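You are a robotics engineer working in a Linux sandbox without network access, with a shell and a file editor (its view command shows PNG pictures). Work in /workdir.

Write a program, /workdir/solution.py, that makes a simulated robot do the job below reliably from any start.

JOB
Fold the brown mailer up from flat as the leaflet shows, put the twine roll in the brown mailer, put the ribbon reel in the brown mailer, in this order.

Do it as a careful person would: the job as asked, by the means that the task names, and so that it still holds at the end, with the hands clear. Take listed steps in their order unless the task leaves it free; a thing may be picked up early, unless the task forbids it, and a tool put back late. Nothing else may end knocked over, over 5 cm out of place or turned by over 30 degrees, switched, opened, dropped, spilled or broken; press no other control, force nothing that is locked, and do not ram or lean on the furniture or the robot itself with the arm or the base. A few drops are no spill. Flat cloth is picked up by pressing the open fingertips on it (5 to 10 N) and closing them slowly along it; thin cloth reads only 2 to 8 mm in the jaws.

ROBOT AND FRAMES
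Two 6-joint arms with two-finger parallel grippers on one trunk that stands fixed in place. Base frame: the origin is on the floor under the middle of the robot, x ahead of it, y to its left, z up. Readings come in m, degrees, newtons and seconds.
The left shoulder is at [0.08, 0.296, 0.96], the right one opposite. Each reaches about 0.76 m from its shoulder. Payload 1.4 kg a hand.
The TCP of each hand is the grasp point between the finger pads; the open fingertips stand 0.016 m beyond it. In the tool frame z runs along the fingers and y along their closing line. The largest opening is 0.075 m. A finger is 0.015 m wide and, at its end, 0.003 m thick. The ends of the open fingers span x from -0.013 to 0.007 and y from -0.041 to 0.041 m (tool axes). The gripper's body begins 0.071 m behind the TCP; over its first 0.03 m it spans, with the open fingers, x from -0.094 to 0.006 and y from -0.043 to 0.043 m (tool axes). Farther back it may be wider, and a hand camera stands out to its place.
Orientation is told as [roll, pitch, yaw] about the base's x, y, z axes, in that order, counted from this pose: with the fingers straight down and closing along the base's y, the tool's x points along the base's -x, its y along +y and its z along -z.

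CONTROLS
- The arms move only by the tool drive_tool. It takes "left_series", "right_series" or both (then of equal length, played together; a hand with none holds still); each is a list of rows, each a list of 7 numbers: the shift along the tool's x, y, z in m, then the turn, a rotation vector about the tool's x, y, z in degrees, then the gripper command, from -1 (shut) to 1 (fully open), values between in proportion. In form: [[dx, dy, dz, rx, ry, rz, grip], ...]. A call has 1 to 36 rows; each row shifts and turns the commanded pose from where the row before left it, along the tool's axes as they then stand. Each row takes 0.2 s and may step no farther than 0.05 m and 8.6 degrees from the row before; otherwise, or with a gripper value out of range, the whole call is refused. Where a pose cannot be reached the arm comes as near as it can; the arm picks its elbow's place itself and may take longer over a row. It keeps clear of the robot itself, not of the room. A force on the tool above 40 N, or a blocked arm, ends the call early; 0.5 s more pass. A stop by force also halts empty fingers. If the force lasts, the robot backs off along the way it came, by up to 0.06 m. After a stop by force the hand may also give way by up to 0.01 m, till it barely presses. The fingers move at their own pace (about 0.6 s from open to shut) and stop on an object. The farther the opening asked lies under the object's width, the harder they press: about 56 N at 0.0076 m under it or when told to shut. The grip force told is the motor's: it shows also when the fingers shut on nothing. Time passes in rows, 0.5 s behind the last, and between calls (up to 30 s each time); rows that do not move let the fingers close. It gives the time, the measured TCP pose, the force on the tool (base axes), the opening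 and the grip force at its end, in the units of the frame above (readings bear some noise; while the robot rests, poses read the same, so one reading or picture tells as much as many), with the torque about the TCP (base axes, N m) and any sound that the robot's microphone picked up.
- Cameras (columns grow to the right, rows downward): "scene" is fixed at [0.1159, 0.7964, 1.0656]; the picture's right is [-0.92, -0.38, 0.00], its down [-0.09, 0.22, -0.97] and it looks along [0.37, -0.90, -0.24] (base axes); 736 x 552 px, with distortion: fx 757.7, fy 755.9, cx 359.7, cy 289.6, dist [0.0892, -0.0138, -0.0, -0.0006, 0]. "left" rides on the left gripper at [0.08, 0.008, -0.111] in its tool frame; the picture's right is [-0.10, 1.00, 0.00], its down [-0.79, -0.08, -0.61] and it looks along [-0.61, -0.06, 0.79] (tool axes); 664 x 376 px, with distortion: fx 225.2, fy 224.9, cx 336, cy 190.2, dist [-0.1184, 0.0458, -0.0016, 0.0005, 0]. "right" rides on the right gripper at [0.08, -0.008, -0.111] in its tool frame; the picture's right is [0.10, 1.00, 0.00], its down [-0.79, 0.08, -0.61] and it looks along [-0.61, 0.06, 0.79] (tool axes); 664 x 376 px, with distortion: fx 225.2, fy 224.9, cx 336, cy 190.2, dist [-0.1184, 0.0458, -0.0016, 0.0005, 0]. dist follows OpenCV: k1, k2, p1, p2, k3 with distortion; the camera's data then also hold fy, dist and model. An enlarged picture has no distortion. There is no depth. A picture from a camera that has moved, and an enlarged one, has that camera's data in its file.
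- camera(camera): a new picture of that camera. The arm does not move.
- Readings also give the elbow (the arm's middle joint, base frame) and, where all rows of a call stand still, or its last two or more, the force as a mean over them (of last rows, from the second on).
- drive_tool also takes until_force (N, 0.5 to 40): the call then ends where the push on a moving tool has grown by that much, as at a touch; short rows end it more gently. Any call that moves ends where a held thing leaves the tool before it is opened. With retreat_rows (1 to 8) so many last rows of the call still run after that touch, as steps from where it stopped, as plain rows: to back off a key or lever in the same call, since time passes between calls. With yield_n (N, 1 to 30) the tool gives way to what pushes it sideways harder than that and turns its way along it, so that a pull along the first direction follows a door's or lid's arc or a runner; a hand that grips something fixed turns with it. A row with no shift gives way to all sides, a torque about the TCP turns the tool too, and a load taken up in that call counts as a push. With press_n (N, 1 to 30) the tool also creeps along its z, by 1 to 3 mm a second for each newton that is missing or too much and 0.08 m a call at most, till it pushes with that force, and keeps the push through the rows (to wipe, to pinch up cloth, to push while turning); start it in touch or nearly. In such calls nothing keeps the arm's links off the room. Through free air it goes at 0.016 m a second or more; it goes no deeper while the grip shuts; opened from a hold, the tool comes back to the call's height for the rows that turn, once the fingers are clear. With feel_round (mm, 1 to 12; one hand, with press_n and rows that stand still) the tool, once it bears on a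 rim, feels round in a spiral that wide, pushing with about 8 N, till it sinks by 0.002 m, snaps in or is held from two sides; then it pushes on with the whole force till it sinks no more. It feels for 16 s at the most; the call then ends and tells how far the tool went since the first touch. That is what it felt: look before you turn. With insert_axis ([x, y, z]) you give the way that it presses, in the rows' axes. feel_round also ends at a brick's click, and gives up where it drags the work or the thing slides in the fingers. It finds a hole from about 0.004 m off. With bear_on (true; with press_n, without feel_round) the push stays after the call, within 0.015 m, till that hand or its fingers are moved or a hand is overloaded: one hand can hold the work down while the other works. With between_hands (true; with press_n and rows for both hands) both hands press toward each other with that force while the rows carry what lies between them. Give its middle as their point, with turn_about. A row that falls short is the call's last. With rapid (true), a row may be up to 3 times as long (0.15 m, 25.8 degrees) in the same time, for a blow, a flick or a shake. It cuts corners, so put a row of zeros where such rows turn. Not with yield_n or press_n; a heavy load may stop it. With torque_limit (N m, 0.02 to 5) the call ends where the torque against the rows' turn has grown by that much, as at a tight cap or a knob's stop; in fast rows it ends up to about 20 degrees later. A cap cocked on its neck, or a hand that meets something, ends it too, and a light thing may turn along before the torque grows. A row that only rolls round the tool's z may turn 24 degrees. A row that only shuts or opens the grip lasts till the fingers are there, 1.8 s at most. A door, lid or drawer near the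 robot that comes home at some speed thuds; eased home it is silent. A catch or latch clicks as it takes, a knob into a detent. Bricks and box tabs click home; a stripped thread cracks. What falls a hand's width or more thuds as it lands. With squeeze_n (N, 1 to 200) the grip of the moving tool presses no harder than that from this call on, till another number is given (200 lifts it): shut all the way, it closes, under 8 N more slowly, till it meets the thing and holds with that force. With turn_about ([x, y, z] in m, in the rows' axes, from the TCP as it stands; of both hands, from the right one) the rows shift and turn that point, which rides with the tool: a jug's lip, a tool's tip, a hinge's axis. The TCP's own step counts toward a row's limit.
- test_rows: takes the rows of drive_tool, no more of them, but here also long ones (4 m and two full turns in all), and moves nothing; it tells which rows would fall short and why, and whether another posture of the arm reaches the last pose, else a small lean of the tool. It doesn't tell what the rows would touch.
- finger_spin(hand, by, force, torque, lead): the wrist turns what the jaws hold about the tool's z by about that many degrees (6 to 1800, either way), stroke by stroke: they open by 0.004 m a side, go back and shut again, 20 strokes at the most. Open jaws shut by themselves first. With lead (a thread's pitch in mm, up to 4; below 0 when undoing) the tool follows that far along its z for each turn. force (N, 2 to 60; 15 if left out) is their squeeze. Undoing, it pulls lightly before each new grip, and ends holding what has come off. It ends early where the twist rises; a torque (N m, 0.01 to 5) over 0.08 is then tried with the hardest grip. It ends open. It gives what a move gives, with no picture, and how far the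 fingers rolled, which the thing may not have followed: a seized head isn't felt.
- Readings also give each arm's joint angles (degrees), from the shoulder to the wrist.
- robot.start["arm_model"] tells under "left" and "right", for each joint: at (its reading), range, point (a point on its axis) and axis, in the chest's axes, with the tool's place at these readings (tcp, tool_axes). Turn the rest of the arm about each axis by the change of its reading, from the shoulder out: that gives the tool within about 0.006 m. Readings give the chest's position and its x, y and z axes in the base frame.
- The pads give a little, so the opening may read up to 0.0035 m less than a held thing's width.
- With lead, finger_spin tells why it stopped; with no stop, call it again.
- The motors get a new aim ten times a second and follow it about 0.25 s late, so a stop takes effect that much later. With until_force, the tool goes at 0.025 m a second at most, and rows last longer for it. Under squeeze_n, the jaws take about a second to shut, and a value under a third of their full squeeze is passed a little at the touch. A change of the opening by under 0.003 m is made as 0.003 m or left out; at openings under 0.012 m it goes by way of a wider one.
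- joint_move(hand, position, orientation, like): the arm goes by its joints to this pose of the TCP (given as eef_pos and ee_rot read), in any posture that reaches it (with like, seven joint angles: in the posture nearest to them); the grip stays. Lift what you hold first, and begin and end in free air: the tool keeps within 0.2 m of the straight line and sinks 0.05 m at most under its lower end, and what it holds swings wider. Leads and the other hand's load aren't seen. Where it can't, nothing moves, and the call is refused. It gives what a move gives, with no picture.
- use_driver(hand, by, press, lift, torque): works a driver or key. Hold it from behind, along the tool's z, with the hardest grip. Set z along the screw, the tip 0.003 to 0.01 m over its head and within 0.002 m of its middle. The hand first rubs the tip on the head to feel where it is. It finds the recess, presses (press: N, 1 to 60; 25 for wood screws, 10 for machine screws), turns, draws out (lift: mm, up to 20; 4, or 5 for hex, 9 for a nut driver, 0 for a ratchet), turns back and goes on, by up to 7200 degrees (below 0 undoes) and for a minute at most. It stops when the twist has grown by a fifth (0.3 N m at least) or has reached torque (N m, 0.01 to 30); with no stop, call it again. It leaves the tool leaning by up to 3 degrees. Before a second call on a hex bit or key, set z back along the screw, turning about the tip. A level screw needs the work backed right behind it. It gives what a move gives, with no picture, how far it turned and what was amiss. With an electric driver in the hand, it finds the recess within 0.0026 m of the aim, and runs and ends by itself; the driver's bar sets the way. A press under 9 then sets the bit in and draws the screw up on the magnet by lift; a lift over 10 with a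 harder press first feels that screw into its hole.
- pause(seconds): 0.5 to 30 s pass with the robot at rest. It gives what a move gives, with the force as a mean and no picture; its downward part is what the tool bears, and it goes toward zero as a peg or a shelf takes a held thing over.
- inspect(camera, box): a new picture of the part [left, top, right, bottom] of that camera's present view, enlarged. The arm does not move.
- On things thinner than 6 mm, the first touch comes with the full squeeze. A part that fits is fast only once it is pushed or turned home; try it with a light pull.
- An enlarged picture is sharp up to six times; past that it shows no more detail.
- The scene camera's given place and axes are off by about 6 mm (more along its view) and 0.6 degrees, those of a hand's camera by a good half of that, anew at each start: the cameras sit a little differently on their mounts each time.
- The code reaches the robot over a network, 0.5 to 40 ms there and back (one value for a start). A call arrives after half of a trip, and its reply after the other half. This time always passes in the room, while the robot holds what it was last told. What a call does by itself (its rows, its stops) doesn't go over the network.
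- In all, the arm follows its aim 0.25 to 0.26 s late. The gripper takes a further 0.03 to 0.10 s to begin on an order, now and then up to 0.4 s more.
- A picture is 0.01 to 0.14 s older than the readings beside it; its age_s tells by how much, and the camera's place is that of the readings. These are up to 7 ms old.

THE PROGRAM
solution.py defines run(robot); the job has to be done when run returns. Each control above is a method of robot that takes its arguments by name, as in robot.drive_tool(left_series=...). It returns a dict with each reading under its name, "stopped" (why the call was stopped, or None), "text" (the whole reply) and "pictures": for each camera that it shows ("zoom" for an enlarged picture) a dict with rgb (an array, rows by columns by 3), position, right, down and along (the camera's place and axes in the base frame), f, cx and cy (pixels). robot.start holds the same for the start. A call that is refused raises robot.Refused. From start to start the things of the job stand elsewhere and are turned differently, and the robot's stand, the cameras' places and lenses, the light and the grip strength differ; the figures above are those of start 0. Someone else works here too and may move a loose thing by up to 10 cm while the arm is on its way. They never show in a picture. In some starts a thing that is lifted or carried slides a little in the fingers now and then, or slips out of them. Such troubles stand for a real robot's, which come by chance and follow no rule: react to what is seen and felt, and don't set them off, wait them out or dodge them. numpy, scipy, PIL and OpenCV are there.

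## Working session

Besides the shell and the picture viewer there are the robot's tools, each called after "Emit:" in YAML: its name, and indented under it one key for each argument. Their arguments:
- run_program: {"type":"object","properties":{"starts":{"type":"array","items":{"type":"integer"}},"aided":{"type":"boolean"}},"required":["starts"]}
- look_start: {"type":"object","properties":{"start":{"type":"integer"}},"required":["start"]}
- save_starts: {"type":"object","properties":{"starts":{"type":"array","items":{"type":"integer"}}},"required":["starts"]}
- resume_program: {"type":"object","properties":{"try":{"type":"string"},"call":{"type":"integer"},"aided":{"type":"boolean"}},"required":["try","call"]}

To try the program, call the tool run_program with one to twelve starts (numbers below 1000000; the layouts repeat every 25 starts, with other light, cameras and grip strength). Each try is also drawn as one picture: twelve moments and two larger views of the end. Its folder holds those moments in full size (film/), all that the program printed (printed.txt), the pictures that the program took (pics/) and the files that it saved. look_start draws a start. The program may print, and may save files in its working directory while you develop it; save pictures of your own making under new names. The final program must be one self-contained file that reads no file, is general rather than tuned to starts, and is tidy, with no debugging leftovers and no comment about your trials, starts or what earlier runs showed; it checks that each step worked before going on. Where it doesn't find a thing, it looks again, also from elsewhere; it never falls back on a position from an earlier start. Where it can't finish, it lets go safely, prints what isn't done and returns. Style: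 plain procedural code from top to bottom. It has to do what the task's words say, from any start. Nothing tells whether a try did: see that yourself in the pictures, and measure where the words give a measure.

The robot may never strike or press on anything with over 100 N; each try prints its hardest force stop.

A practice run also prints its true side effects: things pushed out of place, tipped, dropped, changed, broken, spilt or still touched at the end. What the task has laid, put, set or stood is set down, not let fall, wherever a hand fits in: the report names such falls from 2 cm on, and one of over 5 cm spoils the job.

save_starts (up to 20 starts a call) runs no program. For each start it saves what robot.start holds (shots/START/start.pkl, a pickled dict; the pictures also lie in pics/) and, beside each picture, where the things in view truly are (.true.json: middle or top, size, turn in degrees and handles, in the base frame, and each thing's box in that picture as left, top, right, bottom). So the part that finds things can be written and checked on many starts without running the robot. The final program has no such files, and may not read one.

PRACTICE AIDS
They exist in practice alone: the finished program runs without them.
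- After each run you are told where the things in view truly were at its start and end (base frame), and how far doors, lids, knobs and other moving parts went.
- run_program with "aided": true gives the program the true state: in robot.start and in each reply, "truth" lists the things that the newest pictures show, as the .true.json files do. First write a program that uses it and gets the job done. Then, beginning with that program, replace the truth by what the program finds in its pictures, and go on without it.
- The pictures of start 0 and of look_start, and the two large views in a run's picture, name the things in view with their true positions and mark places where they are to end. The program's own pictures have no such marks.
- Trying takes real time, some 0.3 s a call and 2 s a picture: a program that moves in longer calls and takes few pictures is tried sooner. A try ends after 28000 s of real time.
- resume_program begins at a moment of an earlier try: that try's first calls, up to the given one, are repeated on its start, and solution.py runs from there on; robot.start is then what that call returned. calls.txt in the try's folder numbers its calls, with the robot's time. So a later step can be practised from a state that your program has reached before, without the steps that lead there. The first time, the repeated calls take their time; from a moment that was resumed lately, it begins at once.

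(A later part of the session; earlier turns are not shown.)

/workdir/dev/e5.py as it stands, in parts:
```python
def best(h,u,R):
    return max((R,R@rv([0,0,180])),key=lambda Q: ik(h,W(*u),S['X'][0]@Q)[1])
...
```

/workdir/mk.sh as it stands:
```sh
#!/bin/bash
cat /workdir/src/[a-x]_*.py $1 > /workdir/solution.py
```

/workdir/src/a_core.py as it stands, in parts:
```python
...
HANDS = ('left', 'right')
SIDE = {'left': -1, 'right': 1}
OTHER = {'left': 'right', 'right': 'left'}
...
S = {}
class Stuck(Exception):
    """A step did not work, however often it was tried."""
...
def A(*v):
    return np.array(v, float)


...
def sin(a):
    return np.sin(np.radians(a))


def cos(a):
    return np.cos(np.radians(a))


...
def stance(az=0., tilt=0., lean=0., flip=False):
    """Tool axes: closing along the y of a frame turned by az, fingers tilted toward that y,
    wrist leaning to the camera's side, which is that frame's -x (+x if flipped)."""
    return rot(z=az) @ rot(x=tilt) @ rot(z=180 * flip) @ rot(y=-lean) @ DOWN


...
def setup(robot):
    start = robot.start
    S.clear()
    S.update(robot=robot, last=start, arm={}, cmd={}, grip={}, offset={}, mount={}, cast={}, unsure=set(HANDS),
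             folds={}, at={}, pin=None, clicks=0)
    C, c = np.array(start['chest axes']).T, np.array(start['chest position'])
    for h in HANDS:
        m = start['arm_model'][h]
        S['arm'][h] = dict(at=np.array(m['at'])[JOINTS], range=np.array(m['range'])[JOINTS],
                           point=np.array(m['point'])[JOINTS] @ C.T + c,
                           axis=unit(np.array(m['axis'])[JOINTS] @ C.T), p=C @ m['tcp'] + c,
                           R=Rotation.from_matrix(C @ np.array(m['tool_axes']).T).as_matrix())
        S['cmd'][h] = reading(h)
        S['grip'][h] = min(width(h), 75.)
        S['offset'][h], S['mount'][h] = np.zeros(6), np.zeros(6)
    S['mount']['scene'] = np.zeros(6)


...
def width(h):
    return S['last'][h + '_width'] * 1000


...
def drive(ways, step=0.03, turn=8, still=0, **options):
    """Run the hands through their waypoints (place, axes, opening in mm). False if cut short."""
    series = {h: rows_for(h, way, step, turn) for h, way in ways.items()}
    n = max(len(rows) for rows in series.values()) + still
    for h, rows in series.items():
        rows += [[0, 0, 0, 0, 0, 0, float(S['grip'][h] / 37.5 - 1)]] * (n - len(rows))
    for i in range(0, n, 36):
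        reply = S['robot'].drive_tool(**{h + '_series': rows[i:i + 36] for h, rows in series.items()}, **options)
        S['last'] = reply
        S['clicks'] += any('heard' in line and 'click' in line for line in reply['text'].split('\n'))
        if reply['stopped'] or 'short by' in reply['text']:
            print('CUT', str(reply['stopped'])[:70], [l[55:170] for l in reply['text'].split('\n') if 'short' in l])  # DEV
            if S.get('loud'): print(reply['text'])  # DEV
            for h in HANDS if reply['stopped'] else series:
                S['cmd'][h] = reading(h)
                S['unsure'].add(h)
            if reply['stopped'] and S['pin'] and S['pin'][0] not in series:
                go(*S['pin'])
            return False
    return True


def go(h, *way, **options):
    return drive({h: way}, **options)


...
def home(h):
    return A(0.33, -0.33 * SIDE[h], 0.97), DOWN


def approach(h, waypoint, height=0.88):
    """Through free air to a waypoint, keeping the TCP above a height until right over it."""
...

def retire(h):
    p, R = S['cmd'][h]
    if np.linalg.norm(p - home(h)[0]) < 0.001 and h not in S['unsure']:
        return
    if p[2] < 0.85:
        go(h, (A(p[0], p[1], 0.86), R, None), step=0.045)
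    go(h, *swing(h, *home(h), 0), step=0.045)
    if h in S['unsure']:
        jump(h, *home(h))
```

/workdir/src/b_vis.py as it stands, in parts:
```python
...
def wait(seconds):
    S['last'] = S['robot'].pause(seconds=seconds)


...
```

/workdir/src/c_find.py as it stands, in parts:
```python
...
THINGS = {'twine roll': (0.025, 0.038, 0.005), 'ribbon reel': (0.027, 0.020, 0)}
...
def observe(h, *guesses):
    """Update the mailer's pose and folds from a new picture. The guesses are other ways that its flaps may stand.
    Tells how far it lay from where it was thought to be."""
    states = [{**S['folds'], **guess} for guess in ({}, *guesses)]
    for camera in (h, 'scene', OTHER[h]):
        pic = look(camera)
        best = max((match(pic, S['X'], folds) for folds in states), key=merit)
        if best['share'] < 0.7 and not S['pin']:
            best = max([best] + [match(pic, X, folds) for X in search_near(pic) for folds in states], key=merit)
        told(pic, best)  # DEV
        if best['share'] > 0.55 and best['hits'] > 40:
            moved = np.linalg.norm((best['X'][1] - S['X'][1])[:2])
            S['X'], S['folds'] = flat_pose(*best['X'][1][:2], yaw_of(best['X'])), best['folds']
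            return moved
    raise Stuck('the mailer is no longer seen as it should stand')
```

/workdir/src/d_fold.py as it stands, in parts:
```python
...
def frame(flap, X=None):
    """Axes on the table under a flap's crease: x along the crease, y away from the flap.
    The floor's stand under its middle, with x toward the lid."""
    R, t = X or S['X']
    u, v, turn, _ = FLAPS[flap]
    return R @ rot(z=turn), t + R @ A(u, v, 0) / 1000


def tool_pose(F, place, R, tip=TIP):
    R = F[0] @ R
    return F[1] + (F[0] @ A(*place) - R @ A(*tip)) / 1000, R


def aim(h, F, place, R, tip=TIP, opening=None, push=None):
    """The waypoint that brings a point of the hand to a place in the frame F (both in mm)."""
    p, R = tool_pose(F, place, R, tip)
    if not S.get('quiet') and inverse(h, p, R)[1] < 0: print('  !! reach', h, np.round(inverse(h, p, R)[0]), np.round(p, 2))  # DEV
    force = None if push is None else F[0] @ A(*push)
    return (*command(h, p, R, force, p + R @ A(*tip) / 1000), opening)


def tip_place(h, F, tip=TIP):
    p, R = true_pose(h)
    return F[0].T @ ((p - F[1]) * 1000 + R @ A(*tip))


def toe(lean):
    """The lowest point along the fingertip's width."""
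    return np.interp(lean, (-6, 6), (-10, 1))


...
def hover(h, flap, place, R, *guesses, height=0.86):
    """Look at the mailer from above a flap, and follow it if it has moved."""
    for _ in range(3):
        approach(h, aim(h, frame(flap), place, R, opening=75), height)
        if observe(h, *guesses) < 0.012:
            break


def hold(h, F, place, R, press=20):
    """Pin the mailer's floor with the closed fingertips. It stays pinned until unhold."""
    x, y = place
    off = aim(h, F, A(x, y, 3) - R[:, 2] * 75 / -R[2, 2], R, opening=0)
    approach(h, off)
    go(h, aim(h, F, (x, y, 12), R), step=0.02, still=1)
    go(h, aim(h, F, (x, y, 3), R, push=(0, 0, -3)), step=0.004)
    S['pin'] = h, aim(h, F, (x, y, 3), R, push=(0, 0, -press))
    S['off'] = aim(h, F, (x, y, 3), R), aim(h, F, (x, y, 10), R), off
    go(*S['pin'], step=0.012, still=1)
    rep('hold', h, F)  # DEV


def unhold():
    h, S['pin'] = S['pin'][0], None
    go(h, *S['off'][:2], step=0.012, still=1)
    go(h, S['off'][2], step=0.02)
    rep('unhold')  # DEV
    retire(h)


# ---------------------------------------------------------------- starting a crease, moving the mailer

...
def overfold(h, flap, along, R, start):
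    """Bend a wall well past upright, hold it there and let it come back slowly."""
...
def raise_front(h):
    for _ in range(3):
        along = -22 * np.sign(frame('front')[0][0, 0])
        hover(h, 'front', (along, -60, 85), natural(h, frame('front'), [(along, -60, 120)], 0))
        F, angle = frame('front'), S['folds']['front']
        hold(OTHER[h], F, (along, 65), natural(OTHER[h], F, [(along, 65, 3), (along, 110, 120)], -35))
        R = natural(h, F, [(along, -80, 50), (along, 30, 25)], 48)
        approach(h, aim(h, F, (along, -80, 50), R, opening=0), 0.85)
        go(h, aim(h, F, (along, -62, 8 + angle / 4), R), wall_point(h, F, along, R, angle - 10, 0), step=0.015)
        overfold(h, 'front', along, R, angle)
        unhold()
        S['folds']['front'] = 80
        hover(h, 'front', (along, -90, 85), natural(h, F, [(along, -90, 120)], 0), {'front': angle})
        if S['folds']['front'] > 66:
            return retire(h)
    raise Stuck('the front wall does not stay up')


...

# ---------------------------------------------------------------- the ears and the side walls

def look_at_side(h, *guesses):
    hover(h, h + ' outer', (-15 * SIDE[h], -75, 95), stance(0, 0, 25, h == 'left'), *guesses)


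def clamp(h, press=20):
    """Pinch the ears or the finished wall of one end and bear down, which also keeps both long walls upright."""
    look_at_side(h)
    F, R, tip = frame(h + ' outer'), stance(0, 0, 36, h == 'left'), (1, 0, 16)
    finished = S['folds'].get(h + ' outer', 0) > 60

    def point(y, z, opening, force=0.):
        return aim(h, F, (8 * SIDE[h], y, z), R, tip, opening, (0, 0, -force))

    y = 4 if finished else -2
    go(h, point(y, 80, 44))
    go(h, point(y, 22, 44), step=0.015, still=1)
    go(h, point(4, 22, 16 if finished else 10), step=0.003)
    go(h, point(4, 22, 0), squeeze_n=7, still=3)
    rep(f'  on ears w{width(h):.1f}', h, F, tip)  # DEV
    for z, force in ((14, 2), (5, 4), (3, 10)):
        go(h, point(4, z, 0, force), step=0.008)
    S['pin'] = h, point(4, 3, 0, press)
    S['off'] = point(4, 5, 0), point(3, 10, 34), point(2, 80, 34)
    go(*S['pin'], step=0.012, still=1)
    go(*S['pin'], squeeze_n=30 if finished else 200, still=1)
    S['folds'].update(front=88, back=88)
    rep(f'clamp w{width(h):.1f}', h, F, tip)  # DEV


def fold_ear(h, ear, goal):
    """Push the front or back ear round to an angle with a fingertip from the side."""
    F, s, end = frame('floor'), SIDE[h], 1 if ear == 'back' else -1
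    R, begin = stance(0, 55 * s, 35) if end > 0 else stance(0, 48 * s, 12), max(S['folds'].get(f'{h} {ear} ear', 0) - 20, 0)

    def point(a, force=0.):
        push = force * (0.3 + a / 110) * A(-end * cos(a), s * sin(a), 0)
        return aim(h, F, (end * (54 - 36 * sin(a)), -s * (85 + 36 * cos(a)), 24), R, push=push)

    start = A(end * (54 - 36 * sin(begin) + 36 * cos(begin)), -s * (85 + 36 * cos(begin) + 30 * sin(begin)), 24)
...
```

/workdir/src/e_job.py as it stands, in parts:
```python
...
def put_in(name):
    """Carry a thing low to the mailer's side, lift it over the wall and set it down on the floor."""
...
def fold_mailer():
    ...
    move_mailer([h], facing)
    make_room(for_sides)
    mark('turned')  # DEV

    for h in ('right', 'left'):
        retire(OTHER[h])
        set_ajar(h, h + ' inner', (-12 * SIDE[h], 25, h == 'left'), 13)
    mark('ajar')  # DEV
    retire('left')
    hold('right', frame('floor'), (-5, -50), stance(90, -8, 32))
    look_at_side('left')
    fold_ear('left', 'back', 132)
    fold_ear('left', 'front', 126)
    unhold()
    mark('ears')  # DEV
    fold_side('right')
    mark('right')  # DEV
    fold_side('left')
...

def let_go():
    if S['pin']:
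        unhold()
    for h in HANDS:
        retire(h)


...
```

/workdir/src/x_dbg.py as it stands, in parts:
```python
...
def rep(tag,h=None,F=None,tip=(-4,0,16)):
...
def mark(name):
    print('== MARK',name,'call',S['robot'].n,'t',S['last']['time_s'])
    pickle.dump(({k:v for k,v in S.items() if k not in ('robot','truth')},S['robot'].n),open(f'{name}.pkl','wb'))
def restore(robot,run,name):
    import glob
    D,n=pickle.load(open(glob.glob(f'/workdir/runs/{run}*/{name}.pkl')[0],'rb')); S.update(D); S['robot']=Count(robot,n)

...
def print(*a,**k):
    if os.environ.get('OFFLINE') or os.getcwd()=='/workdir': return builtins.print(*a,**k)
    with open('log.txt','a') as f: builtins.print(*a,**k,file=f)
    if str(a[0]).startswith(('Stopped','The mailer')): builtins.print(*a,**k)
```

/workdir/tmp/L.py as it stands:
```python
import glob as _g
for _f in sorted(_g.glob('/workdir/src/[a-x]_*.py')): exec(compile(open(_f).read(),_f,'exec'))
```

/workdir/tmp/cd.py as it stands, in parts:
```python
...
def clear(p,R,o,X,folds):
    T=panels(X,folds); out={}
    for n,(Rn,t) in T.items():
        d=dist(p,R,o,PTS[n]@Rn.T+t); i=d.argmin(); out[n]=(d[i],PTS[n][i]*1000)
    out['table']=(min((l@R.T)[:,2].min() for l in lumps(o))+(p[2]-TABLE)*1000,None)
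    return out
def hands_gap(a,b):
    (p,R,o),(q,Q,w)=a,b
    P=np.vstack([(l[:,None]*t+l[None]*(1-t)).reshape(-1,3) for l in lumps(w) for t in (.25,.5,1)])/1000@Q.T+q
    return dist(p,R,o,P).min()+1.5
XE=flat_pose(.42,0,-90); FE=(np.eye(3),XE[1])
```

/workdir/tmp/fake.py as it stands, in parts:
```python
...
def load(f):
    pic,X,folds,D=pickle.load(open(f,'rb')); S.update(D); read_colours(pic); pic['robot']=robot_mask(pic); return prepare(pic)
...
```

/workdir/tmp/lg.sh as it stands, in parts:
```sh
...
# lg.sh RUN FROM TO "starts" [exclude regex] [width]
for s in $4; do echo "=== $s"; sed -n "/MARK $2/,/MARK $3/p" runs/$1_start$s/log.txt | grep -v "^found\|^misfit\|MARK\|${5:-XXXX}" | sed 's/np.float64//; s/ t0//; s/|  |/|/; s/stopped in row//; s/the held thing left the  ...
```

```bash
cd /workdir && rm -rf src_054 && cp -r src src_054 && python3 - <<'E'
import re
p='src/a_core.py'; s=open(p).read()
s=s.replace("folds={}, at={}, pin=None, clicks=0)","folds={}, at={}, pins={}, clicks=0)")
s=s.replace("""            if reply['stopped'] and S['pin'] and S['pin'][0] not in series:
                go(*S['pin'])
""","""            if reply['stopped'] and set(S['pins']) - set(series):
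                drive({h: way[:1] for h, way in S['pins'].items()}, step=0.012)
""")
open(p,'w').write(s)
p='src/c_find.py'; s=open(p).read()
s=s.replace("not S['pin']:","not S['pins']:")
open(p,'w').write(s)

p='src/d_fold.py'; s=open(p).read()
a=s.index("def hold("); b=s.index("# ---------------------------------------------------------------- starting a crease")
s=s[:a]+'''def pin(h, *way):
    """Bear down at the first waypoint until unpin, which leaves by the others."""
    S['pins'][h] = way
    go(h, way[0], step=0.012, still=1)


def unpin(h):
    way = S['pins'].pop(h)
    go(h, *way[1:-1], step=0.012, still=1)
    go(h, way[-1], step=0.02)
    rep('unpin')  # DEV
    retire(h)


def hold(h, F, place, R, press=20):
    """Pin the mailer's floor with the closed fingertips."""
    x, y = place
    off = aim(h, F, A(x, y, 3) - R[:, 2] * 75 / -R[2, 2], R, opening=0)
    approach(h, off)
    go(h, aim(h, F, (x, y, 12), R), step=0.02, still=1)
    go(h, aim(h, F, (x, y, 3), R, push=(0, 0, -3)), step=0.004)
    pin(h, aim(h, F, (x, y, 3), R, push=(0, 0, -press)), aim(h, F, (x, y, 3), R), aim(h, F, (x, y, 10), R), off)
    rep('hold', h, F)  # DEV


'''+s[b:]
s=s.replace("""        overfold(h, 'front', along, R, angle)
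        unhold()""","""        overfold(h, 'front', along, R, angle)
        unpin(OTHER[h])""")
s=s.replace("""        retire(h)
        unhold()
        S['folds'].update(back=76""","""        retire(h)
        unpin(OTHER[h])
        S['folds'].update(back=76""")
a=s.index("# ---------------------------------------------------------------- the ears and the side walls")
open(p,'w').write(s[:a].rstrip()+'\n')
open('src/d_side.py','w').write('''

# ---------------------------------------------------------------- the ears

def look_at_side(h, *guesses):
    hover(h, h + ' outer', (-15 * SIDE[h], -75, 95), stance(0, 0, 25, h == 'left'), *guesses)


def fold_ear(h, ear):
    """Push the front or back ear well round with a fingertip from the side, so that it rests square to its wall."""
    F, s = frame('floor'), SIDE[h]
    end, goal, R = (1, 157, stance(0, 50 * s, 40)) if ear == 'back' else (-1, 149, stance(0, 48 * s, 12))

    def point(a, force=0.):
        push = force * (0.3 + a / 110) * A(-end * cos(a), s * sin(a), 0)
        return aim(h, F, (end * (54 - 36 * sin(a)), -s * (85 + 36 * cos(a)), 24), R, push=push)

    approach(h, aim(h, F, (end * 84, -s * 171, 64), R, opening=0), 0.81)
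    go(h, aim(h, F, (end * 84, -s * 121, 24), R), step=0.015)
    go(h, *[point(a, 1) for a in (0, 30, 60, 90, 110, 128)], step=0.008)
    rep('  ear 128', h, F)  # DEV
    order = goal - 8
    for _ in range(3):
        go(h, point(order, 1), step=0.006, still=1)
        x, y, _ = tip_place(h, F)
        short = goal - np.degrees(np.arctan2(54 - end * x, -s * y - 85))
        rep(f'  ear {order:.0f} short {short:.0f}', h, F)  # DEV
        if short < 2:
            break
        order += min(short, 10)
    wait(10)
    go(h, *[point(a) for a in (130, 105, 80, 55)], step=0.008)
    go(h, aim(h, F, (end * 30, -s * 165, 55), R))
    S['folds'][f'{h} {ear} ear'] = 92
    rep(f'{h} {ear} ear', h, F)  # DEV


def fold_ears(h):
    hold(OTHER[h], frame('floor'), (-5, 45 * SIDE[h]), stance(0, -20 * SIDE[h], 33))
    look_at_side(h)
    fold_ear(h, 'back')
    fold_ear(h, 'front')


def straighten_front(h):
    """Push the front wall, which the ears have drawn outward, past upright again and ease off."""
    F, s = frame('floor'), SIDE[h]
    R = stance(0, 55 * s, 8)
    go(h, aim(h, F, (-85, -s * 150, 55), R), aim(h, F, (-85, -s * 72, 34), R), step=0.02)
    go(h, aim(h, F, (-55, -s * 72, 34), R, push=(2.5, 0, 0)), step=0.008, still=1)
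    rep('  upright', h, F)  # DEV
    go(h, aim(h, F, (-75, -s * 72, 34), R), step=0.004)
    go(h, aim(h, F, (-85, -s * 150, 70), R))
    S['folds']['front'] = 82
    rep('straight', h, F)  # DEV


def clamp_ear(h):
    """Pinch a back ear, swing the back wall upright by it, and pin the mailer through the ear's lower edge."""
    def point(wall, off, opening, force=0.):
        R = stance(0, 0, wall - 47)
        place = A(51.5 + 20.5 * cos(wall) - 33.5 * sin(wall), -85 * SIDE[h], 1.5 + 20.5 * sin(wall) + 33.5 * cos(wall))
        return aim(h, frame('floor'), place - off * R[:, 2], R, (1, 0, 16), opening, (0, 0, -force))

    for _ in range(3):
        look_at_side(h)
        start = np.clip(S['folds']['back'], 66, 80)
        approach(h, point(start, 70, 44))
        go(h, point(start, 0, 44), step=0.012, still=1)
        rep('  around', h, frame('floor'), (1, 0, 16))  # DEV
        go(h, point(start, 0, 10), step=0.003)
        go(h, point(start, 0, 0), squeeze_n=200, still=3)
        rep(f'  on ear w{width(h):.1f}', h, frame('floor'), (1, 0, 16))  # DEV
        if 1 < width(h) < 5:
            go(h, *[point(wall, 0, 0, 2) for wall in np.linspace(start, 91, 5)[1:]], step=0.005, turn=3, still=1)
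            rep('  swung', h, frame('floor'), (1, 0, 16))  # DEV
            pin(h, point(91, 0, 0, 18), point(91, 0, 0), point(90, 0, 34), point(90, 70, 34))
            rep(f'clamp w{width(h):.1f}', h, frame('floor'), (1, 0, 16))  # DEV
            S['folds']['back'] = 91
            return
        go(h, point(start, 0, 44), point(start, 70, 44))
    raise Stuck(f'the {h} back ear is not caught')


# ---------------------------------------------------------------- the side walls

def side_point(h, y, z, tilt, opening, *push):
    """The waypoint that brings the tip of the outer finger to a place beside a side wall."""
    flip = h == 'left'
    return aim(h, frame(h + ' outer'), (-8 * SIDE[h], y, z), stance(0, tilt, 28, flip),
               (1, (2 * flip - 1) * opening / 2, 16), opening, (0, *push) if push else None)


def outer_tip(h):
    """Where the tip of the outer finger is, across the side wall's crease and above the table."""
    return tip_place(h, frame(h + ' outer'), (1, -SIDE[h] * width(h) / 2, 16))[1:]


def side_way(h, *points):
    for args in points:
        go(h, side_point(h, *args), step=0.006, turn=4)
        rep(f'  {args[:2]} w{width(h):.0f} {outer_tip(h).round()}')  # DEV


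def roll_top(h):
    """Slide the jaws over the inner wall and the wall's narrow top, and bend the crease behind that."""
    F, flip, lean = frame(h + ' outer'), h == 'left', 26
    approach(h, side_point(h, -130, 50, 52, 36), 0.82)
    go(h, side_point(h, -127, 14, 52, 36), still=1)
    go(h, side_point(h, -122, 6, 52, 36), step=0.004, still=1)
    z = 6 + np.clip(6 - outer_tip(h)[1], -3, 3) * 0.7
    side_way(h, (-101, z, 52, 36), (-96, 24, 52, 36, 0, 0.7), (-76, 32, 50, 30, 0.6, 0.6))

    def point(outer, tilt, opening, depth, force):
        crease = A(0, -53.1 * cos(outer), 1.5 + 53.1 * sin(outer))
        place = crease - depth * A(0, -sin(tilt), cos(tilt)) - 1.5 * A(0, cos(tilt), sin(tilt))
        tip = toe(lean), -SIDE[h] * max(opening, 3) / 2, 16
        return aim(h, F, place, stance(0, tilt, lean, flip), tip, opening, force * A(0, sin(outer), cos(outer)))

    def depth_now():
        p = tip_place(h, F, (toe(lean), -SIDE[h] * (width(h) / 2 - 1.5), 16))
        return 53.1 - np.hypot(p[1], p[2] - 1.5)

    depth = 4
    for opening in (24, 14, 14):
        go(h, point(32, 50, opening, depth, 1), step=0.006, still=1)
        rep(f'  deep w{width(h):.1f} d{depth_now():.1f} x{depth:.1f}')  # DEV
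        depth += np.clip(0.8 * (2 - depth_now()), -4, 4) * (opening < 20)
    go(h, point(32, 50, 0, depth, 0), squeeze_n=18, still=2)
    rep(f'  clamped w{width(h):.1f} d{depth_now():.1f}', h, F, (1, 0, 16))  # DEV
    for outer, tilt, force in ((22, 48, 2), (10, 45, 5), (6, 32, 6), (5, 18, 7), (4, 4, 7), (3, -8, 7), (3, -18, 7)):
        go(h, point(outer, tilt, 0, 2, -force), step=0.008, turn=4)
        rep(f'  roll {outer} {tilt} w{width(h):.1f}', h, F, (1, 0, 16))  # DEV
    wait(4)
    go(h, point(5, -8, 0, 0, -1), point(25, -8, 0, 0, 1), point(42, -8, 0, 0, 1.5), step=0.008, still=3)
    rep(f'  lifted w{width(h):.1f}', h, F, (1, 0, 16))  # DEV
    go(h, point(28, 0, 0, 0, 0), step=0.008)
    go(h, aim(h, F, (0, -47, 38), stance(0, 0, lean, flip), (1, 0, 16), 34), step=0.008, still=1)
    go(h, aim(h, F, (0, -47, 100), stance(0, 0, lean, flip), (1, 0, 16), 34), step=0.02)
    S['folds'].update(side_state(h, 24, 52, 15))
    rep('top', h, F)  # DEV


def wall_grip(h, z, opening, force=0.):
    """The waypoint of jaws that stand astride a side wall."""
    return aim(h, frame(h + ' outer'), (-8 * SIDE[h], 3.5, z), stance(0, 0, 28, h == 'left'), (1, 0, 16), opening,
               (0, 0, -force))


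def close_side(h):
    """Lift the outer wall with one finger, turn the inner wall in with the other, and squeeze its tab home."""
    clicks, z = S['clicks'], np.clip(S['folds'][h + ' outer'] / 3, 5, 12)
    go(h, side_point(h, -85, 62, 50, 75), side_point(h, -70, 22, 50, 75), still=1)
    side_way(h, (-62, z, 50, 75), (-50, z, 50, 75), (-44, 17, 50, 75, 0.5, 0.5), (-36, 28, 53, 75, 1.2, 1),
             (-22, 37, 58, 75, 2.3, 1))
    extra = np.zeros(2)
    for z, tilt, opening, inward, down in ((39, 58, 75, 2.2, 0), (38, 56, 52, 2, 0), (37, 38, 44, 1.4, 0.5),
                                           (36, 19, 35, 0.9, 1.3), (34, 0, 27, 0.6, 2), (24, 0, 26, 0.6, 4),
                                           (14, 0, 25, 0.6, 5), (14, 0, 18, 0.6, 4)):
        side_way(h, (-2, z, tilt, opening, inward + extra[0], extra[1] - down))
        extra += np.clip(0.12 * (A(-2, z) - outer_tip(h)), -0.6, 0.6)
    for force, squeeze in ((4, 12), (10, 20), (18, 30)):
        go(h, wall_grip(h, 14, 0, force), step=0.012, still=2, squeeze_n=squeeze)
        rep(f'  down {force} w{width(h):.1f}', h, frame(h + ' outer'))  # DEV
        if S['clicks'] > clicks:
            break
    go(h, wall_grip(h, 14, 0), step=0.012, still=1)
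    go(h, wall_grip(h, 16, 32), still=2)
    go(h, wall_grip(h, 90, 32), step=0.015)
    rep(f'closed {S["clicks"] - clicks}')  # DEV


def side_state(h, outer, top, inner):
    return {h + ' outer': outer, h + ' top': top, h + ' inner': inner}


def fold_side(h):
    look_at_side(h)
    roll_top(h)
    for _ in range(2):
        look_at_side(h)
        close_side(h)
        S['folds'].update(side_state(h, 90, 81, 100))
        look_at_side(h, side_state(h, 53, 45, 65), side_state(h, 24, 52, 20))
        if S['folds'][h + ' outer'] > 75:
            return S['folds'].update(side_state(h, 90, 81, 100))
    raise Stuck(f'the tab of the {h} wall is not in its slot')


def clamp_wall(h):
    """Pinch a finished side wall, which keeps its ears in place, and pin the mailer through it."""
    go(h, wall_grip(h, 85, 34))
    go(h, wall_grip(h, 14, 34), step=0.015, still=1)
    go(h, wall_grip(h, 14, 0), squeeze_n=40, still=3)
    pin(h, wall_grip(h, 12, 0, 18), wall_grip(h, 14, 0), wall_grip(h, 14, 32), wall_grip(h, 90, 32))
    rep(f'clamp wall w{width(h):.1f}', h, frame(h + ' outer'))  # DEV


def fold_ends():
    """Both ends: the ears in, the outer walls up, the inner walls rolled over them."""
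    fold_ears('right')
    retire('right')
    unpin('left')
    fold_ears('left')
    straighten_front('left')
    mark('ears')  # DEV
    clamp_ear('left')
    unpin('right')
    mark('clamped')  # DEV
    fold_side('right')
    clamp_wall('right')
    unpin('left')
    mark('right')  # DEV
    fold_side('left')
    retire('left')
    unpin('right')
    mark('left')  # DEV
''')
p='src/e_job.py'; s=open(p).read()
a=s.index("    retire('left')\n    hold('right'"); b=s.index("def let_go")
s=s[:a]+"    fold_ends()\n\n\n"+s[b:]
s=s.replace("""    if S['pin']:
        unhold()
    for h in HANDS:
        retire(h)""","""    for h in HANDS:
        if h not in S['pins']:
            retire(h)
    for h in list(S['pins']):
        unpin(h)""")
open(p,'w').write(s)
E
cat > tmp/e_ends.py <<'E'

def run(robot):
    import glob
    setup(robot)
    p=np.array(robot.start['right_eef_pos']); best=None
    for f in glob.glob('/workdir/runs/054_start*/ajar.pkl'):
        D,n=pickle.load(open(f,'rb')); d=abs(D['last']['time_s']-robot.start['time_s'])
        if best is None or d<best[0]: best=d,f.split('/')[-2]
    restore(robot,best[1],'ajar'); S['pins']={}; print('restored',best)
    try:
        retire('right'); fold_ends()
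        for name in THINGS: put_in(name); mark(name[:5])
        print('The mailer is done')
    except (Stuck, robot.Refused) as why:
        let_go(); print('Stopped',why)
E
python3 tmp/fake.py "[2,4]" v
```

```text
#2 [0.472, -0.096] -18.0 [ 0.27  0.69 -0.46  0.29] t 755 calls 438 cpu 13 
     ajar front (np.float64(12.264646358110591), 'right', (-30, 0, 0))
     ajar front (np.float64(12.264646358110591), 'right', (-30, 0, 0))
     grasp right (30, 0, 0) 8
     aside twine roll [0.35 0.21] [0.6  0.21] [0.056, 0.068]
     ajar tuck (np.float64(13.1102052243677), 'left', (0, 0, 1))
     grasp right (60, 0, 0) 7
     grasp right (30, 0, 1) 8
     aside ribbon reel [ 0.34 -0.37] [ 0.42 -0.4 ] [0.056]
[('ready', 15), ('room', 15), ('station', 86), ('front', 152), ('back', 250), ('turned', 310), ('ajar', 371), ('ears', 511), ('clamped', 536), ('right', 622), ('left', 703), ('twine', 728), ('ribbo', 755)]
#4 [0.484, 0.028] -81.0 [ 0.34  0.65 -0.34  0.42] t 762 calls 438 cpu 14 
     ajar front (np.float64(9.334316566627944), 'left', (-60, 12, 0))
     aside twine roll [0.65 0.24] [0.6  0.36] [0.114, 0.056, 0.07]
     ajar front (np.float64(9.334316566627944), 'left', (-60, 12, 0))
     grasp left (-30, 12, 0) 8
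     aside ribbon reel [ 0.54 -0.25] [ 0.59 -0.26] [0.057, 0.056]
     ajar tuck (np.float64(13.53468022764726), 'left', (0, 0, 1))
     grasp right (30, 0, 0) 6
     grasp right (30, 0, 1) 8
[('ready', 15), ('room', 31), ('station', 107), ('front', 172), ('back', 271), ('turned', 316), ('ajar', 377), ('ears', 517), ('clamped', 542), ('right', 628), ('left', 709), ('twine', 736), ('ribbo', 762)]
```

```bash
cd /workdir && cat > tmp/t61.py <<'E'
exec(open('tmp/cd.py').read())
S['X']=XE; F=frame('floor')
base={'front':80,'back':70,'lid':-4,'tuck':22,**{f'{h} {e} ear':92 for h in HANDS for e in ('front','back')},'left inner':15,'right inner':15}
def show(tag,p,R,o,folds):
    c=clear(p,R,o,XE,{**base,**folds}); print(tag,{k:round(v[0]) for k,v in c.items() if v[0]<7})
hold_r=tool_pose(F,(-5,-45,3),stance(0,20,33))
for B in (70,91): show(f'hold B{B}',*hold_r,0,{'back':B})
for wall in (70,80,91):
    R=stance(0,0,wall-47); place=A(51.5+20.5*cos(wall)-33.5*sin(wall),85,1.5+20.5*sin(wall)+33.5*cos(wall))
    for off,o in ((70,44),(35,44),(0,44),(0,3)):
        P=tool_pose(F,place-off*R[:,2],R,(1,0,16)); show(f'clamp {wall} {off} {o} gap {hands_gap((*P,o),(*hold_r,0)):.0f}',*P,o,{'back':wall,'front':82})
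for y,x,z in ((150,-85,55),(72,-85,34),(72,-61,34)):
    P=tool_pose(F,(x,y,z),stance(0,-55,8)); show(f'straighten {x,y,z} gap {hands_gap((*P,0),(*hold_r,0)):.0f}',*P,0,{'front':74})
for ear,end,R in (('back',1,stance(0,-50,40)),('front',-1,stance(0,-48,12))):
    for B in (68,76):
      for pl in ((end*84,171,64),(end*84,121,24)):
        show(f'{ear} {B} {pl}',*tool_pose(F,pl,R),0,{'left back ear':0 if ear=='back' else 92,'left front ear':0,'back':B,'front':B+8})
E
python3 tmp/t61.py; ./mk.sh tmp/e_ends.py
```

```text
hold B70 {'base': -2, 'front': 3, 'right front ear': -3, 'table': -1}
hold B91 {'base': -2, 'front': 3, 'lid': 3, 'right front ear': -3, 'right wing': 3, 'table': -1}
clamp 70 70 44 gap 70 {}
clamp 70 35 44 gap 68 {'tuck': 7}
clamp 70 0 44 gap 63 {'lid': 2, 'left wing': 4}
clamp 70 0 3 gap 68 {'lid': 2, 'left back ear': -2, 'left wing': 2}
clamp 80 70 44 gap 68 {}
clamp 80 35 44 gap 68 {'tuck': 7}
clamp 80 0 44 gap 60 {'lid': 2, 'left wing': 4}
clamp 80 0 3 gap 68 {'lid': 2, 'left back ear': -2, 'left wing': 2}
clamp 91 70 44 gap 68 {}
clamp 91 35 44 gap 68 {'tuck': 7}
clamp 91 0 44 gap 58 {'lid': 2, 'left wing': 4}
clamp 91 0 3 gap 68 {'lid': 2, 'left front ear': 2, 'left back ear': -2, 'left wing': 2}
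straighten (-85, 150, 55) gap 130 {}
straighten (-85, 72, 34) gap 81 {'front': 1, 'left front ear': 2}
straighten (-61, 72, 34) gap 84 {'front': -5, 'left front ear': -5}
back 68 (84, 171, 64) {}
back 68 (84, 121, 24) {'left back ear': -2}
back 76 (84, 171, 64) {}
back 76 (84, 121, 24) {'left back ear': 1}
front 68 (-84, 171, 64) {}
front 68 (-84, 121, 24) {}
front 76 (-84, 171, 64) {}
front 76 (-84, 121, 24) {}
```

```bash
cd /workdir && python3 - <<'E'
p='src/d_side.py'; s=open(p).read()
s=s.replace("(-5, 45 * SIDE[h]), stance(0, -20 * SIDE[h], 33))","(-4, 34 * SIDE[h]), stance(0, -17 * SIDE[h], 33))")
s=s.replace("(end * 84, -s * 171, 64)","(end * 88 + 5, -s * 171, 64)").replace("(end * 84, -s * 121, 24)","(end * 88 + 5, -s * 121, 24)")
s=s.replace("aim(h, F, (-85, -s * 150, 55), R), aim(h, F, (-85, -s * 72, 34), R)","aim(h, F, (-90, -s * 150, 55), R), aim(h, F, (-90, -s * 72, 34), R)")
s=s.replace("go(h, aim(h, F, (-75, -s * 72, 34), R), step=0.004)\n    go(h, aim(h, F, (-85, -s * 150, 70), R))","go(h, aim(h, F, (-82, -s * 72, 34), R), step=0.004)\n    go(h, aim(h, F, (-90, -s * 150, 70), R))")
open(p,'w').write(s)
E
./mk.sh tmp/e_ends.py
```

```text
(no output)
```

Emit:
resume_program:
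  try: "054_start4"
  call: 381
  aided: true

```text
start 4: the program ran to its end; ended at 1025 s after 253 calls; force stops 0; side effects: none; picture: runs/055_start4/film.png
truly, at the start (base frame, m): brown mailer middle [0.484, 0.028, 0.741], turned -81.0 degrees; twine roll middle [0.654, 0.236, 0.759], turned -110.0 degrees; brown mailer inside top [0.488, 0.028, 0.743], turned -81.0 degrees; ribbon reel middle [0.539, -0.25, 0.75], turned 77.0 degrees; brown mailer left front ear middle [0.392, 0.122, 0.741], turned to -0.0 degrees (shut 90.0, open 0.0); brown mailer left inner wall middle [0.458, 0.199, 0.741], turned to -0.0 degrees (shut 90.0, open 0.0); brown mailer left wall top middle [0.462, 0.171, 0.741], turned to -0.0 degrees (shut 90.0, open 0.0); brown mailer left outer wall middle [0.467, 0.141, 0.741], turned to -0.0 degrees (shut 90.0, open 0.0); brown mailer front wall middle [0.407, 0.016, 0.741], turned to 0.0 degrees (shut 90.0, open 0.0); brown mailer left back ear middle [0.544, 0.145, 0.741], turned to 0.0 degrees (shut 90.0, open 0.0); brown mailer back wall middle [0.562, 0.04, 0.741], turned to -0.0 degrees (shut 90.0, open 0.0); brown mailer left lid wing middle [0.623, 0.146, 0.741], turned to 0.0 degrees (shut 90.0, open 0.0); brown mailer right front ear middle [0.425, -0.09, 0.741], turned to -0.0 degrees (shut 90.0, open 0.0); brown mailer right outer wall middle [0.502, -0.086, 0.741], turned to -0.0 degrees (shut 90.0, open 0.0); brown mailer lid middle [0.637, 0.051, 0.741], turned to -0.0 degrees (shut 90.0, open 0.0); brown mailer right back ear middle [0.576, -0.067, 0.741], turned to 0.0 degrees (shut 90.0, open 0.0)
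truly, at the end (base frame, m): brown mailer middle [0.473, -0.012, 0.741], turned -96.0 degrees; twine roll middle [0.486, 0.024, 0.762], turned -112.0 degrees; brown mailer inside top [0.477, -0.013, 0.743], turned -96.0 degrees; ribbon reel middle [0.462, -0.039, 0.753], turned 74.0 degrees; brown mailer right lid wing middle [0.524, -0.115, 0.845], turned to 0.4 degrees (shut 90.0, open 0.0); brown mailer right wall top middle [0.463, -0.097, 0.795], turned to 78.0 degrees (shut 90.0, open 0.0); brown mailer right front ear middle [0.431, -0.093, 0.769], turned to 89.4 degrees (shut 90.0, open 0.0); brown mailer right outer wall middle [0.463, -0.1, 0.768], turned to 89.5 degrees (shut 90.0, open 0.0); brown mailer right inner wall middle [0.464, -0.093, 0.77], turned to 101.1 degrees (shut 90.0, open 0.0); brown mailer left front ear middle [0.45, 0.076, 0.769], turned to 89.4 degrees (shut 90.0, open 0.0); brown mailer left wall top middle [0.482, 0.072, 0.795], turned to 80.2 degrees (shut 90.0, open 0.0); brown mailer right back ear middle [0.495, -0.1, 0.769], turned to 89.4 degrees (shut 90.0, open 0.0); brown mailer left lid wing middle [0.545, 0.076, 0.845], turned to 0.2 degrees (shut 90.0, open 0.0); brown mailer left outer wall middle [0.482, 0.076, 0.768], turned to 89.5 degrees (shut 90.0, open 0.0); brown mailer left inner wall middle [0.482, 0.069, 0.77], turned to 98.9 degrees (shut 90.0, open 0.0); brown mailer left back ear middle [0.514, 0.069, 0.769], turned to 89.4 degrees (shut 90.0, open 0.0)
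truly, parts that move: brown mailer left front ear turns from 90 (shut) to 0 (open) degrees: -0 at the start, -4.8 to 159.3 on the way, 89.4 at the end; brown mailer left inner wall turns from 90 (shut) to 0 (open) degrees: -0 at the start, -0.5 to 104.3 on the way, 98.9 at the end; brown mailer left wall top turns from 90 (shut) to 0 (open) degrees: -0 at the start, -0.3 to 96.9 on the way, 80.2 at the end; brown mailer left outer wall turns from 90 (shut) to 0 (open) degrees: -0 at the start, -0.3 to 89.7 on the way, 89.5 at the end; brown mailer front wall turns from 90 (shut) to 0 (open) degrees: 0 at the start, 0 to 137 on the way, 83.4 at the end; brown mailer left back ear turns from 90 (shut) to 0 (open) degrees: 0 at the start, 0 to 144 on the way, 89.4 at the end; brown mailer back wall turns from 90 (shut) to 0 (open) degrees: -0 at the start, -0.1 to 128.2 on the way, 84.1 at the end; brown mailer left lid wing turns from 90 (shut) to 0 (open) degrees: 0 at the start, 0 to 0.3 on the way, 0.2 at the end
The mailer is done
```

```bash
cd /workdir; ls runs | tail -2; cat runs/055*/log.txt | sed 's/ t0//; s/|  |/|/; s/stopped in row//; s/the held thing left the tool.*/HELD/; s/  */ /g' | cut -c1-120
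```

```text
054_start9
055_start4
restored (0.0, '054_start4')
hold | M[4,1,-1] y-0 l:[-14,31,2] f[-2,2,21]
 SEE23 right [465, 9] -91 d[2,-3,-1] y0.3 216 0.94 F114/81 tuck29 B66 lid-2 ri17 li17
 ear 128 | rbe124 | M[-2,3,-1] y-0 r:[26,-60,32] f[-2,-2,1]
 ear 149 short 1 | B63 rbe137 | r:[40,-54,35] f[-2,0,2]
right back ear | rbe82 | r:[30,-164,55] f[3,2,-3]
 ear 128 | F72 rfe140 | r:[-28,-60,26] f[1,-1,0]
 ear 141 short -0 | F70 rfe157 | r:[-36,-54,25] f[2,-1,0]
right front ear | rfe94 | r:[-32,-164,53] f[-3,3,0]
unpin | M[-2,4,-1] y-0 
hold | r:[-16,-40,1] f[-3,-3,23]
 SEE24 left [466, 14] -92 d[-3,-2,-2] y-0.1 223 0.95 F116/70 tuck30 B64 lid-4 ri17 li17
 ear 128 | B70 lbe128 | M[3,2,-1] y0 l:[29,60,32] f[0,2,1]
 ear 149 short -3 | B63 lbe144 | l:[42,54,34] f[-1,1,1]
left back ear | lbe85 | l:[29,164,52] f[1,-2,-5]
 ear 128 | F73 lfe142 | M[2,2,-1] y0 l:[-29,61,24] f[3,2,0]
 ear 141 short 1 | F72 lfe157 | l:[-35,55,24] f[2,0,-1]
left front ear | lfe95 | l:[-30,165,52] f[3,-2,-5]
 upright | F83 | M[4,6,-1] y-3 l:[-63,73,39] f[-6,4,4]
straight | l:[-91,150,68] f[-4,-2,-1]
== MARK ears call 443 t 751.2
 SEE25 left [471, 11] -94 d[-1,-2,-2] y0.4 228 0.96 F85/82 tuck31 B64 lid-6 ri17 li16
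 around | M[1,2,-1] y-0 l:[28,84,37] f[-4,1,1]
 on ear w2.2 | lbe90 | l:[29,85,36] f[-2,1,1]
 swung | B86 | l:[15,85,23] f[0,0,6]
clamp w2.2 | l:[8,84,16] f[1,-1,18]
unpin | M[1,2,0] y-0 
== MARK clamped call 460 t 779.8
 SEE26 right [469, 7] -94 d[3,-3,-1] y1.0 227 0.93 F88/82 tuck32 B89/86 lid-7 ri17 li16
 (-101, np.float64(4.919704497790957)) w36 [-102. 7.] | M[-3,3,0] y-1 
 (-96, 24) w36 [-97. 24.] | ro5 rt2 ri20 | 
 (-76, 32) w30 [-79. 30.] | ro9 rt6 ri26 | 
 deep w24.5 d-4.2 x4.0 | ro22 rt3 ri18 | M[-3,4,0] y0 
 deep w16.3 d0.3 x4.0 | ro25 | 
 deep w13.7 d0.9 x5.4 | 
 clamped w2.9 d3.6 | ro26 rt11 ri5 | r:[0,-44,24] f[-1,-1,2]
 roll 22 48 w2.9 | ro22 rt13 ri8 | r:[1,-48,20] f[-2,2,1]
 roll 10 45 w3.1 | ro8 rt29 ri10 | M[-3,3,-1] y-1 r:[-1,-52,6] f[-2,1,3]
 roll 6 32 w3.1 | ro1 rt48 | r:[-2,-51,1] f[5,1,0]
 roll 5 18 w2.9 | rt62 | r:[-2,-54,0] f[-3,-1,6]
 roll 4 4 w2.9 | rt74 ri12 | r:[-3,-51,2] f[0,-1,7]
 roll 3 -8 w2.9 | rt83 ri14 | r:[-2,-51,3] f[5,2,5]
 roll 3 -18 w3.1 | rt90 ri18 | r:[-2,-50,4] f[-2,-1,7]
 lifted w2.6 | ro31 rt60 ri8 | M[-3,3,0] y-1 r:[-1,-41,33] f[0,-2,-3]
top | rt51 ri15 | r:[3,-48,99] f[2,2,-2]
 SEE27 right [470, 7] -94 d[3,-2,-1] y0.6 211 0.92 F91/82 tuck33 B88 lid-7 ri13 li16 ro13 rt52
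 (-62, np.float64(5.0)) w74 [-63. 7.] | ro12 | M[-3,2,0] y-1 
 (-50, np.float64(5.0)) w74 [-51. 6.] | 
 (-44, 17) w74 [-45. 14.] | ro18 | 
 (-36, 28) w74 [-39. 24.] | ro30 | 
 (-22, 37) w75 [-21. 40.] | rbe84 ro58 | M[-3,2,0] y-1 t1 
 (-2, 39) w74 [-1. 43.] | rbe89 ro85 | M[-3,2,0] y-1 
 (-2, 38) w54 [-2. 37.] | 
 (-2, 37) w46 [-1. 35.] | rt66 ri21 | 
 (-2, 36) w36 [-0. 39.] | rfe92 ro87 rt82 ri26 | 
 (-2, 34) w27 [-0. 38.] | rfe89 ri57 | M[-3,2,-1] y-1 
 (-2, 24) w27 [-0. 20.] | ro88 rt84 ri72 | 
 (-2, 14) w24 [-1. 6.] | ri83 | 
CUT 2 (right hand): HELD
CUT 3 (right hand): HELD
 (-2, 14) w18 [4. 6.] | rt77 ri93 | M[-6,5,1] y-1 t1 
 down 4 w9.1 | ro90 rt70 ri110 | M[-4,4,1] y-1 t1 r:[-10,6,8] f[1,1,1]
 down 10 w8.6 | M[-4,3,0] y-1 t1 r:[-11,5,7] f[1,1,5]
 down 18 w8.6 | r:[-14,3,6] f[2,2,13]
closed 0 | rt72 ri107 | M[-2,3,1] y0 t1 
 SEE28 right [470, 5] -94 d[3,-3,-1] y-0.1 186 0.93 F96/82 tuck31 B87 lid-5 ri100 li16 ro91 rt81/73
clamp wall w8.6 | lfe93 lbe87 rt75 ri105 | M[-2,2,0] y0 r:[-8,3,14] f[-1,-1,18]
unpin | lbe86 | 
== MARK right call 529 t 875.2
 SEE29 left [471, 9] -94 d[-2,-1,-1] y-0.0 230 0.93 F99/82 tuck31 B89/86 lid-8 ri100/105 li18 ro96/90 rt81/76
 (-101, np.float64(3.989716430275562)) w36 [-102. 5.] | M[2,1,0] y0 
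 (-96, 24) w36 [-98. 22.] | lo4 li20 | M[2,1,0] y0 t1 
 (-76, 32) w30 [-81. 30.] | lo8 lt5 li26 | 
 deep w24.0 d-5.0 x4.0 | lo20 lt4 li19 rt77 ri104 | M[3,2,1] y0 t1 
 deep w14.4 d-2.8 x4.0 | lo23 | 
 deep w14.2 d-0.1 x7.8 | 
 clamped w2.9 d4.1 | lo26 lt13 li2 | M[3,2,0] y0 t1 l:[-3,-43,24] f[-4,-1,-1]
 roll 22 48 w2.9 | lt14 | l:[-3,-47,22] f[0,2,0]
 roll 10 45 w3.6 | lo12 lt30 li6 | M[3,2,-1] y0 l:[-2,-52,8] f[0,1,3]
 roll 6 32 w3.8 | lo2 lt54 | l:[-1,-53,1] f[-4,1,0]
 roll 5 18 w3.4 | lo-0 lt70 li3 | M[2,1,-1] y0 l:[0,-52,1] f[-1,0,5]
 roll 4 4 w2.9 | lt80 li7 | l:[-1,-53,2] f[-6,3,3]
 roll 3 -8 w2.9 | lt89 li8 | l:[0,-51,3] f[4,-2,9]
 roll 3 -18 w2.9 | lt97 li10 | l:[0,-49,4] f[5,-2,9]
 lifted w2.6 | lo26 lt65 li7 rt78 ri102 | M[3,2,1] y0 t1 l:[-3,-44,34] f[0,-2,-3]
top | lo10 lt55 li14 | M[3,2,0] y0 l:[-4,-48,98] f[2,-1,-3]
 SEE30 left [473, 10] -93 d[-4,-1,0] y0.2 225 0.93 F104/82 tuck31 B89/85 lid-9 ri100/103 li18/14 ro96/90 rt82/78 lo12 lt
 (-62, np.float64(5.0)) w74 [-63. 8.] | M[4,1,0] y-0 
 (-50, np.float64(5.0)) w74 [-51. 8.] | 
 (-44, 17) w74 [-46. 14.] | lo14 | M[4,1,1] y-0 t1 
 (-36, 28) w75 [-40. 24.] | lo25 | 
 (-22, 37) w75 [-24. 37.] | lo49 | M[4,1,2] y-0 t1 
 (-2, 39) w74 [-3. 40.] | lbe88 lo81 | M[4,1,0] y-0 t1 
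 (-2, 38) w54 [-1. 41.] | lo84 | M[4,1,1] y-0 t1 
 (-2, 37) w44 [-0. 34.] | lo86 lt71 li19 | M[4,1,0] y-0 
 (-2, 36) w36 [ 1. 35.] | lo89 lt84 li30 | M[4,1,-1] y-0 
 (-2, 34) w25 [ 1. 39.] | lbe89 lt89 li48 | 
 (-2, 24) w25 [ 0. 20.] | lfe90 li67 | 
 (-2, 14) w25 [-0. 6.] | B84 li72 | 
 (-2, 14) w19 [-0. 7.] | lt78 li92 | 
 down 4 w8.9 | lt76 li104 | l:[11,5,8] f[2,0,2]
 down 10 w8.6 | l:[13,6,6] f[0,0,6]
 down 18 w8.6 | l:[16,7,4] f[-2,3,13]
closed 0 | lt78 li101 | M[4,1,0] y-0 
 SEE31 left [473, 9] -94 d[-3,-1,-1] y-0.0 201 0.95 F108/83 tuck31 B90/84 lid-11 ri100 li100 ro96/90 rt82/79 lo90 lt81
unpin | li100 | M[3,1,-1] y0 
== MARK left call 590 t 961.3
 SEE32 left [472, 10] -94 d[-3,-2,-1] y0.1 257 0.93 F110/83 tuck33/20 B88/84 lid-9/-0 ri100 li100 ro95 rt83/78 lo90 lt81
sight twine roll 0.99 [645.18 294.94] true[653, 288, 19] tilt0
gripped twine roll w48.7 true[652, 290, 19] tilt0 | M[3,2,-1] y-0 l:[0,1,26] f[-2,1,0]
over box w48.7 true[470, 46, 85] tilt1 | l:[-7,37,95] f[-1,2,0]
set down w48.7 true[486, 42, 22] tilt1 | lt79 | M[4,3,-1] y-0 l:[9,35,33] f[-3,1,3]
put true[486, 44, 22] tilt0 | M[2,3,-1] y-0 
== MARK twine call 611 t 992.5
 SEE34 right [470, 5] -94 d[3,-4,-1] y0.0 262 0.94 F113/83 tuck33/20 B88/84 lid-10/-0 ri100 li100 ro91 rt83/78 lo95 lt82
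sight ribbon reel 1.0 [ 629.64 -252.16] true[632, -251, 10] tilt0
gripped ribbon reel w52.3 true[632, -252, 10] tilt0 | M[-3,4,-1] y-0 r:[0,0,12] f[1,-1,0]
over box w52.3 true[458, -23, 80] tilt0 | r:[-15,-28,83] f[-2,-2,0]
set down w52.3 true[464, -19, 13] tilt0 | r:[-7,-26,16] f[1,0,1]
put true[465, -20, 13] tilt0 | 
== MARK ribbo call 634 t 1024.8
The mailer is done
```

```bash
cd /workdir && python3 - <<'E'
import pickle
for n in ('clamped','right','left','twine','ribbo'):
    D,k=pickle.load(open(f'runs/055_start4/{n}.pkl','rb')); print(n,k,D['clicks'])
print(D['last']['text'])
print([k for k in D['last']])
for t in D['last'].get('truth',[])[:40]: 
    if 'inner' in t['name'] or t['name'] in('brown mailer','brown mailer lid','brown mailer inside','brown mailer tuck flap'): print(t)
E
cat runs/055_start4/printed.txt | head; grep -rl "click" runs/*/printed.txt runs/*/calls.txt runs/*/log.txt 2>/dev/null
```

```text
clamped 460 0
right 529 0
left 590 0
twine 611 0
ribbo 634 0
time_s: 1024.8
left_eef_pos: [0.3296, 0.3288, 0.9688]
left_ee_rot: [0.1, -0.3, 0.2]
left_ft_force: [-0.9, 0.0, -1.0]
left_torque: [0.01, 0.01, -0.01]
left_width: 0.0
left_grip_force: 40.8
left_joint angles: [-5.2, 9.1, 0.0, 97.3, 73.3, 90.1, -5.0]
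left_elbow: [0.121, 0.306, 1.2211]
right_eef_pos: [0.3283, -0.3289, 0.9681]
right_ee_rot: [-0.2, 0.1, 0.1]
right_ft_force: [-7.6, -0.8, -3.6]
right_torque: [0.13, -0.11, 0.04]
right_width: 0.0178
right_grip_force: 0.1
right_joint angles: [-5.1, 9.1, 0.0, 97.5, 73.5, 90.2, -5.2]
right_elbow: [0.122, -0.306, 1.2209]
right joints allow a turn about the tool's z of: [130.0, -120.0]
chest position: [0.0002, -0.0, 0.96]
chest axes: [[1.0, 0.0, 0.0], [0.0, 1.0, 0.0], [0.0, 0.0, 1.0]]
['stopped', 'text', 'time_s', 'left_eef_pos', 'left_ee_rot', 'left_ft_force', 'left_torque', 'left_width', 'left_grip_force', 'left_joint angles', 'left_elbow', 'right_eef_pos', 'right_ee_rot', 'right_ft_force', 'right_torque', 'right_width', 'right_grip_force', 'right_joint angles', 'right_elbow', "right joints allow a turn about the tool's z of", 'chest position', 'chest axes', 'truth', 'pictures']
{'name': 'brown mailer', 'centre': [0.473, -0.012, 0.741], 'size': [0.176, 0.103, 0.003], 'yaw': -96.0, 'tilt': 0, 'foot_top_z': [0.74, 0.743]}
{'name': 'brown mailer inside', 'top': [0.477, -0.013, 0.743], 'size': [0.132, 0.076], 'yaw': -96.0}
{'name': 'brown mailer right inner wall', 'centre': [0.464, -0.093, 0.77], 'handles': [[0.464, -0.093, 0.752]], 'moves': 'turns', 'axis': [-0.99, 0.11, 0.0], 'pivot': [0.464, -0.094, 0.796], 'now': 101.1, 'shut_open': [90.0, 0.0]}
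{'name': 'brown mailer left inner wall', 'centre': [0.482, 0.069, 0.77], 'handles': [[0.482, 0.068, 0.752]], 'moves': 'turns', 'axis': [0.99, -0.11, 0.0], 'pivot': [0.482, 0.069, 0.796], 'now': 98.9, 'shut_open': [90.0, 0.0]}
The mailer is done
runs/052_start9/printed.txt
```

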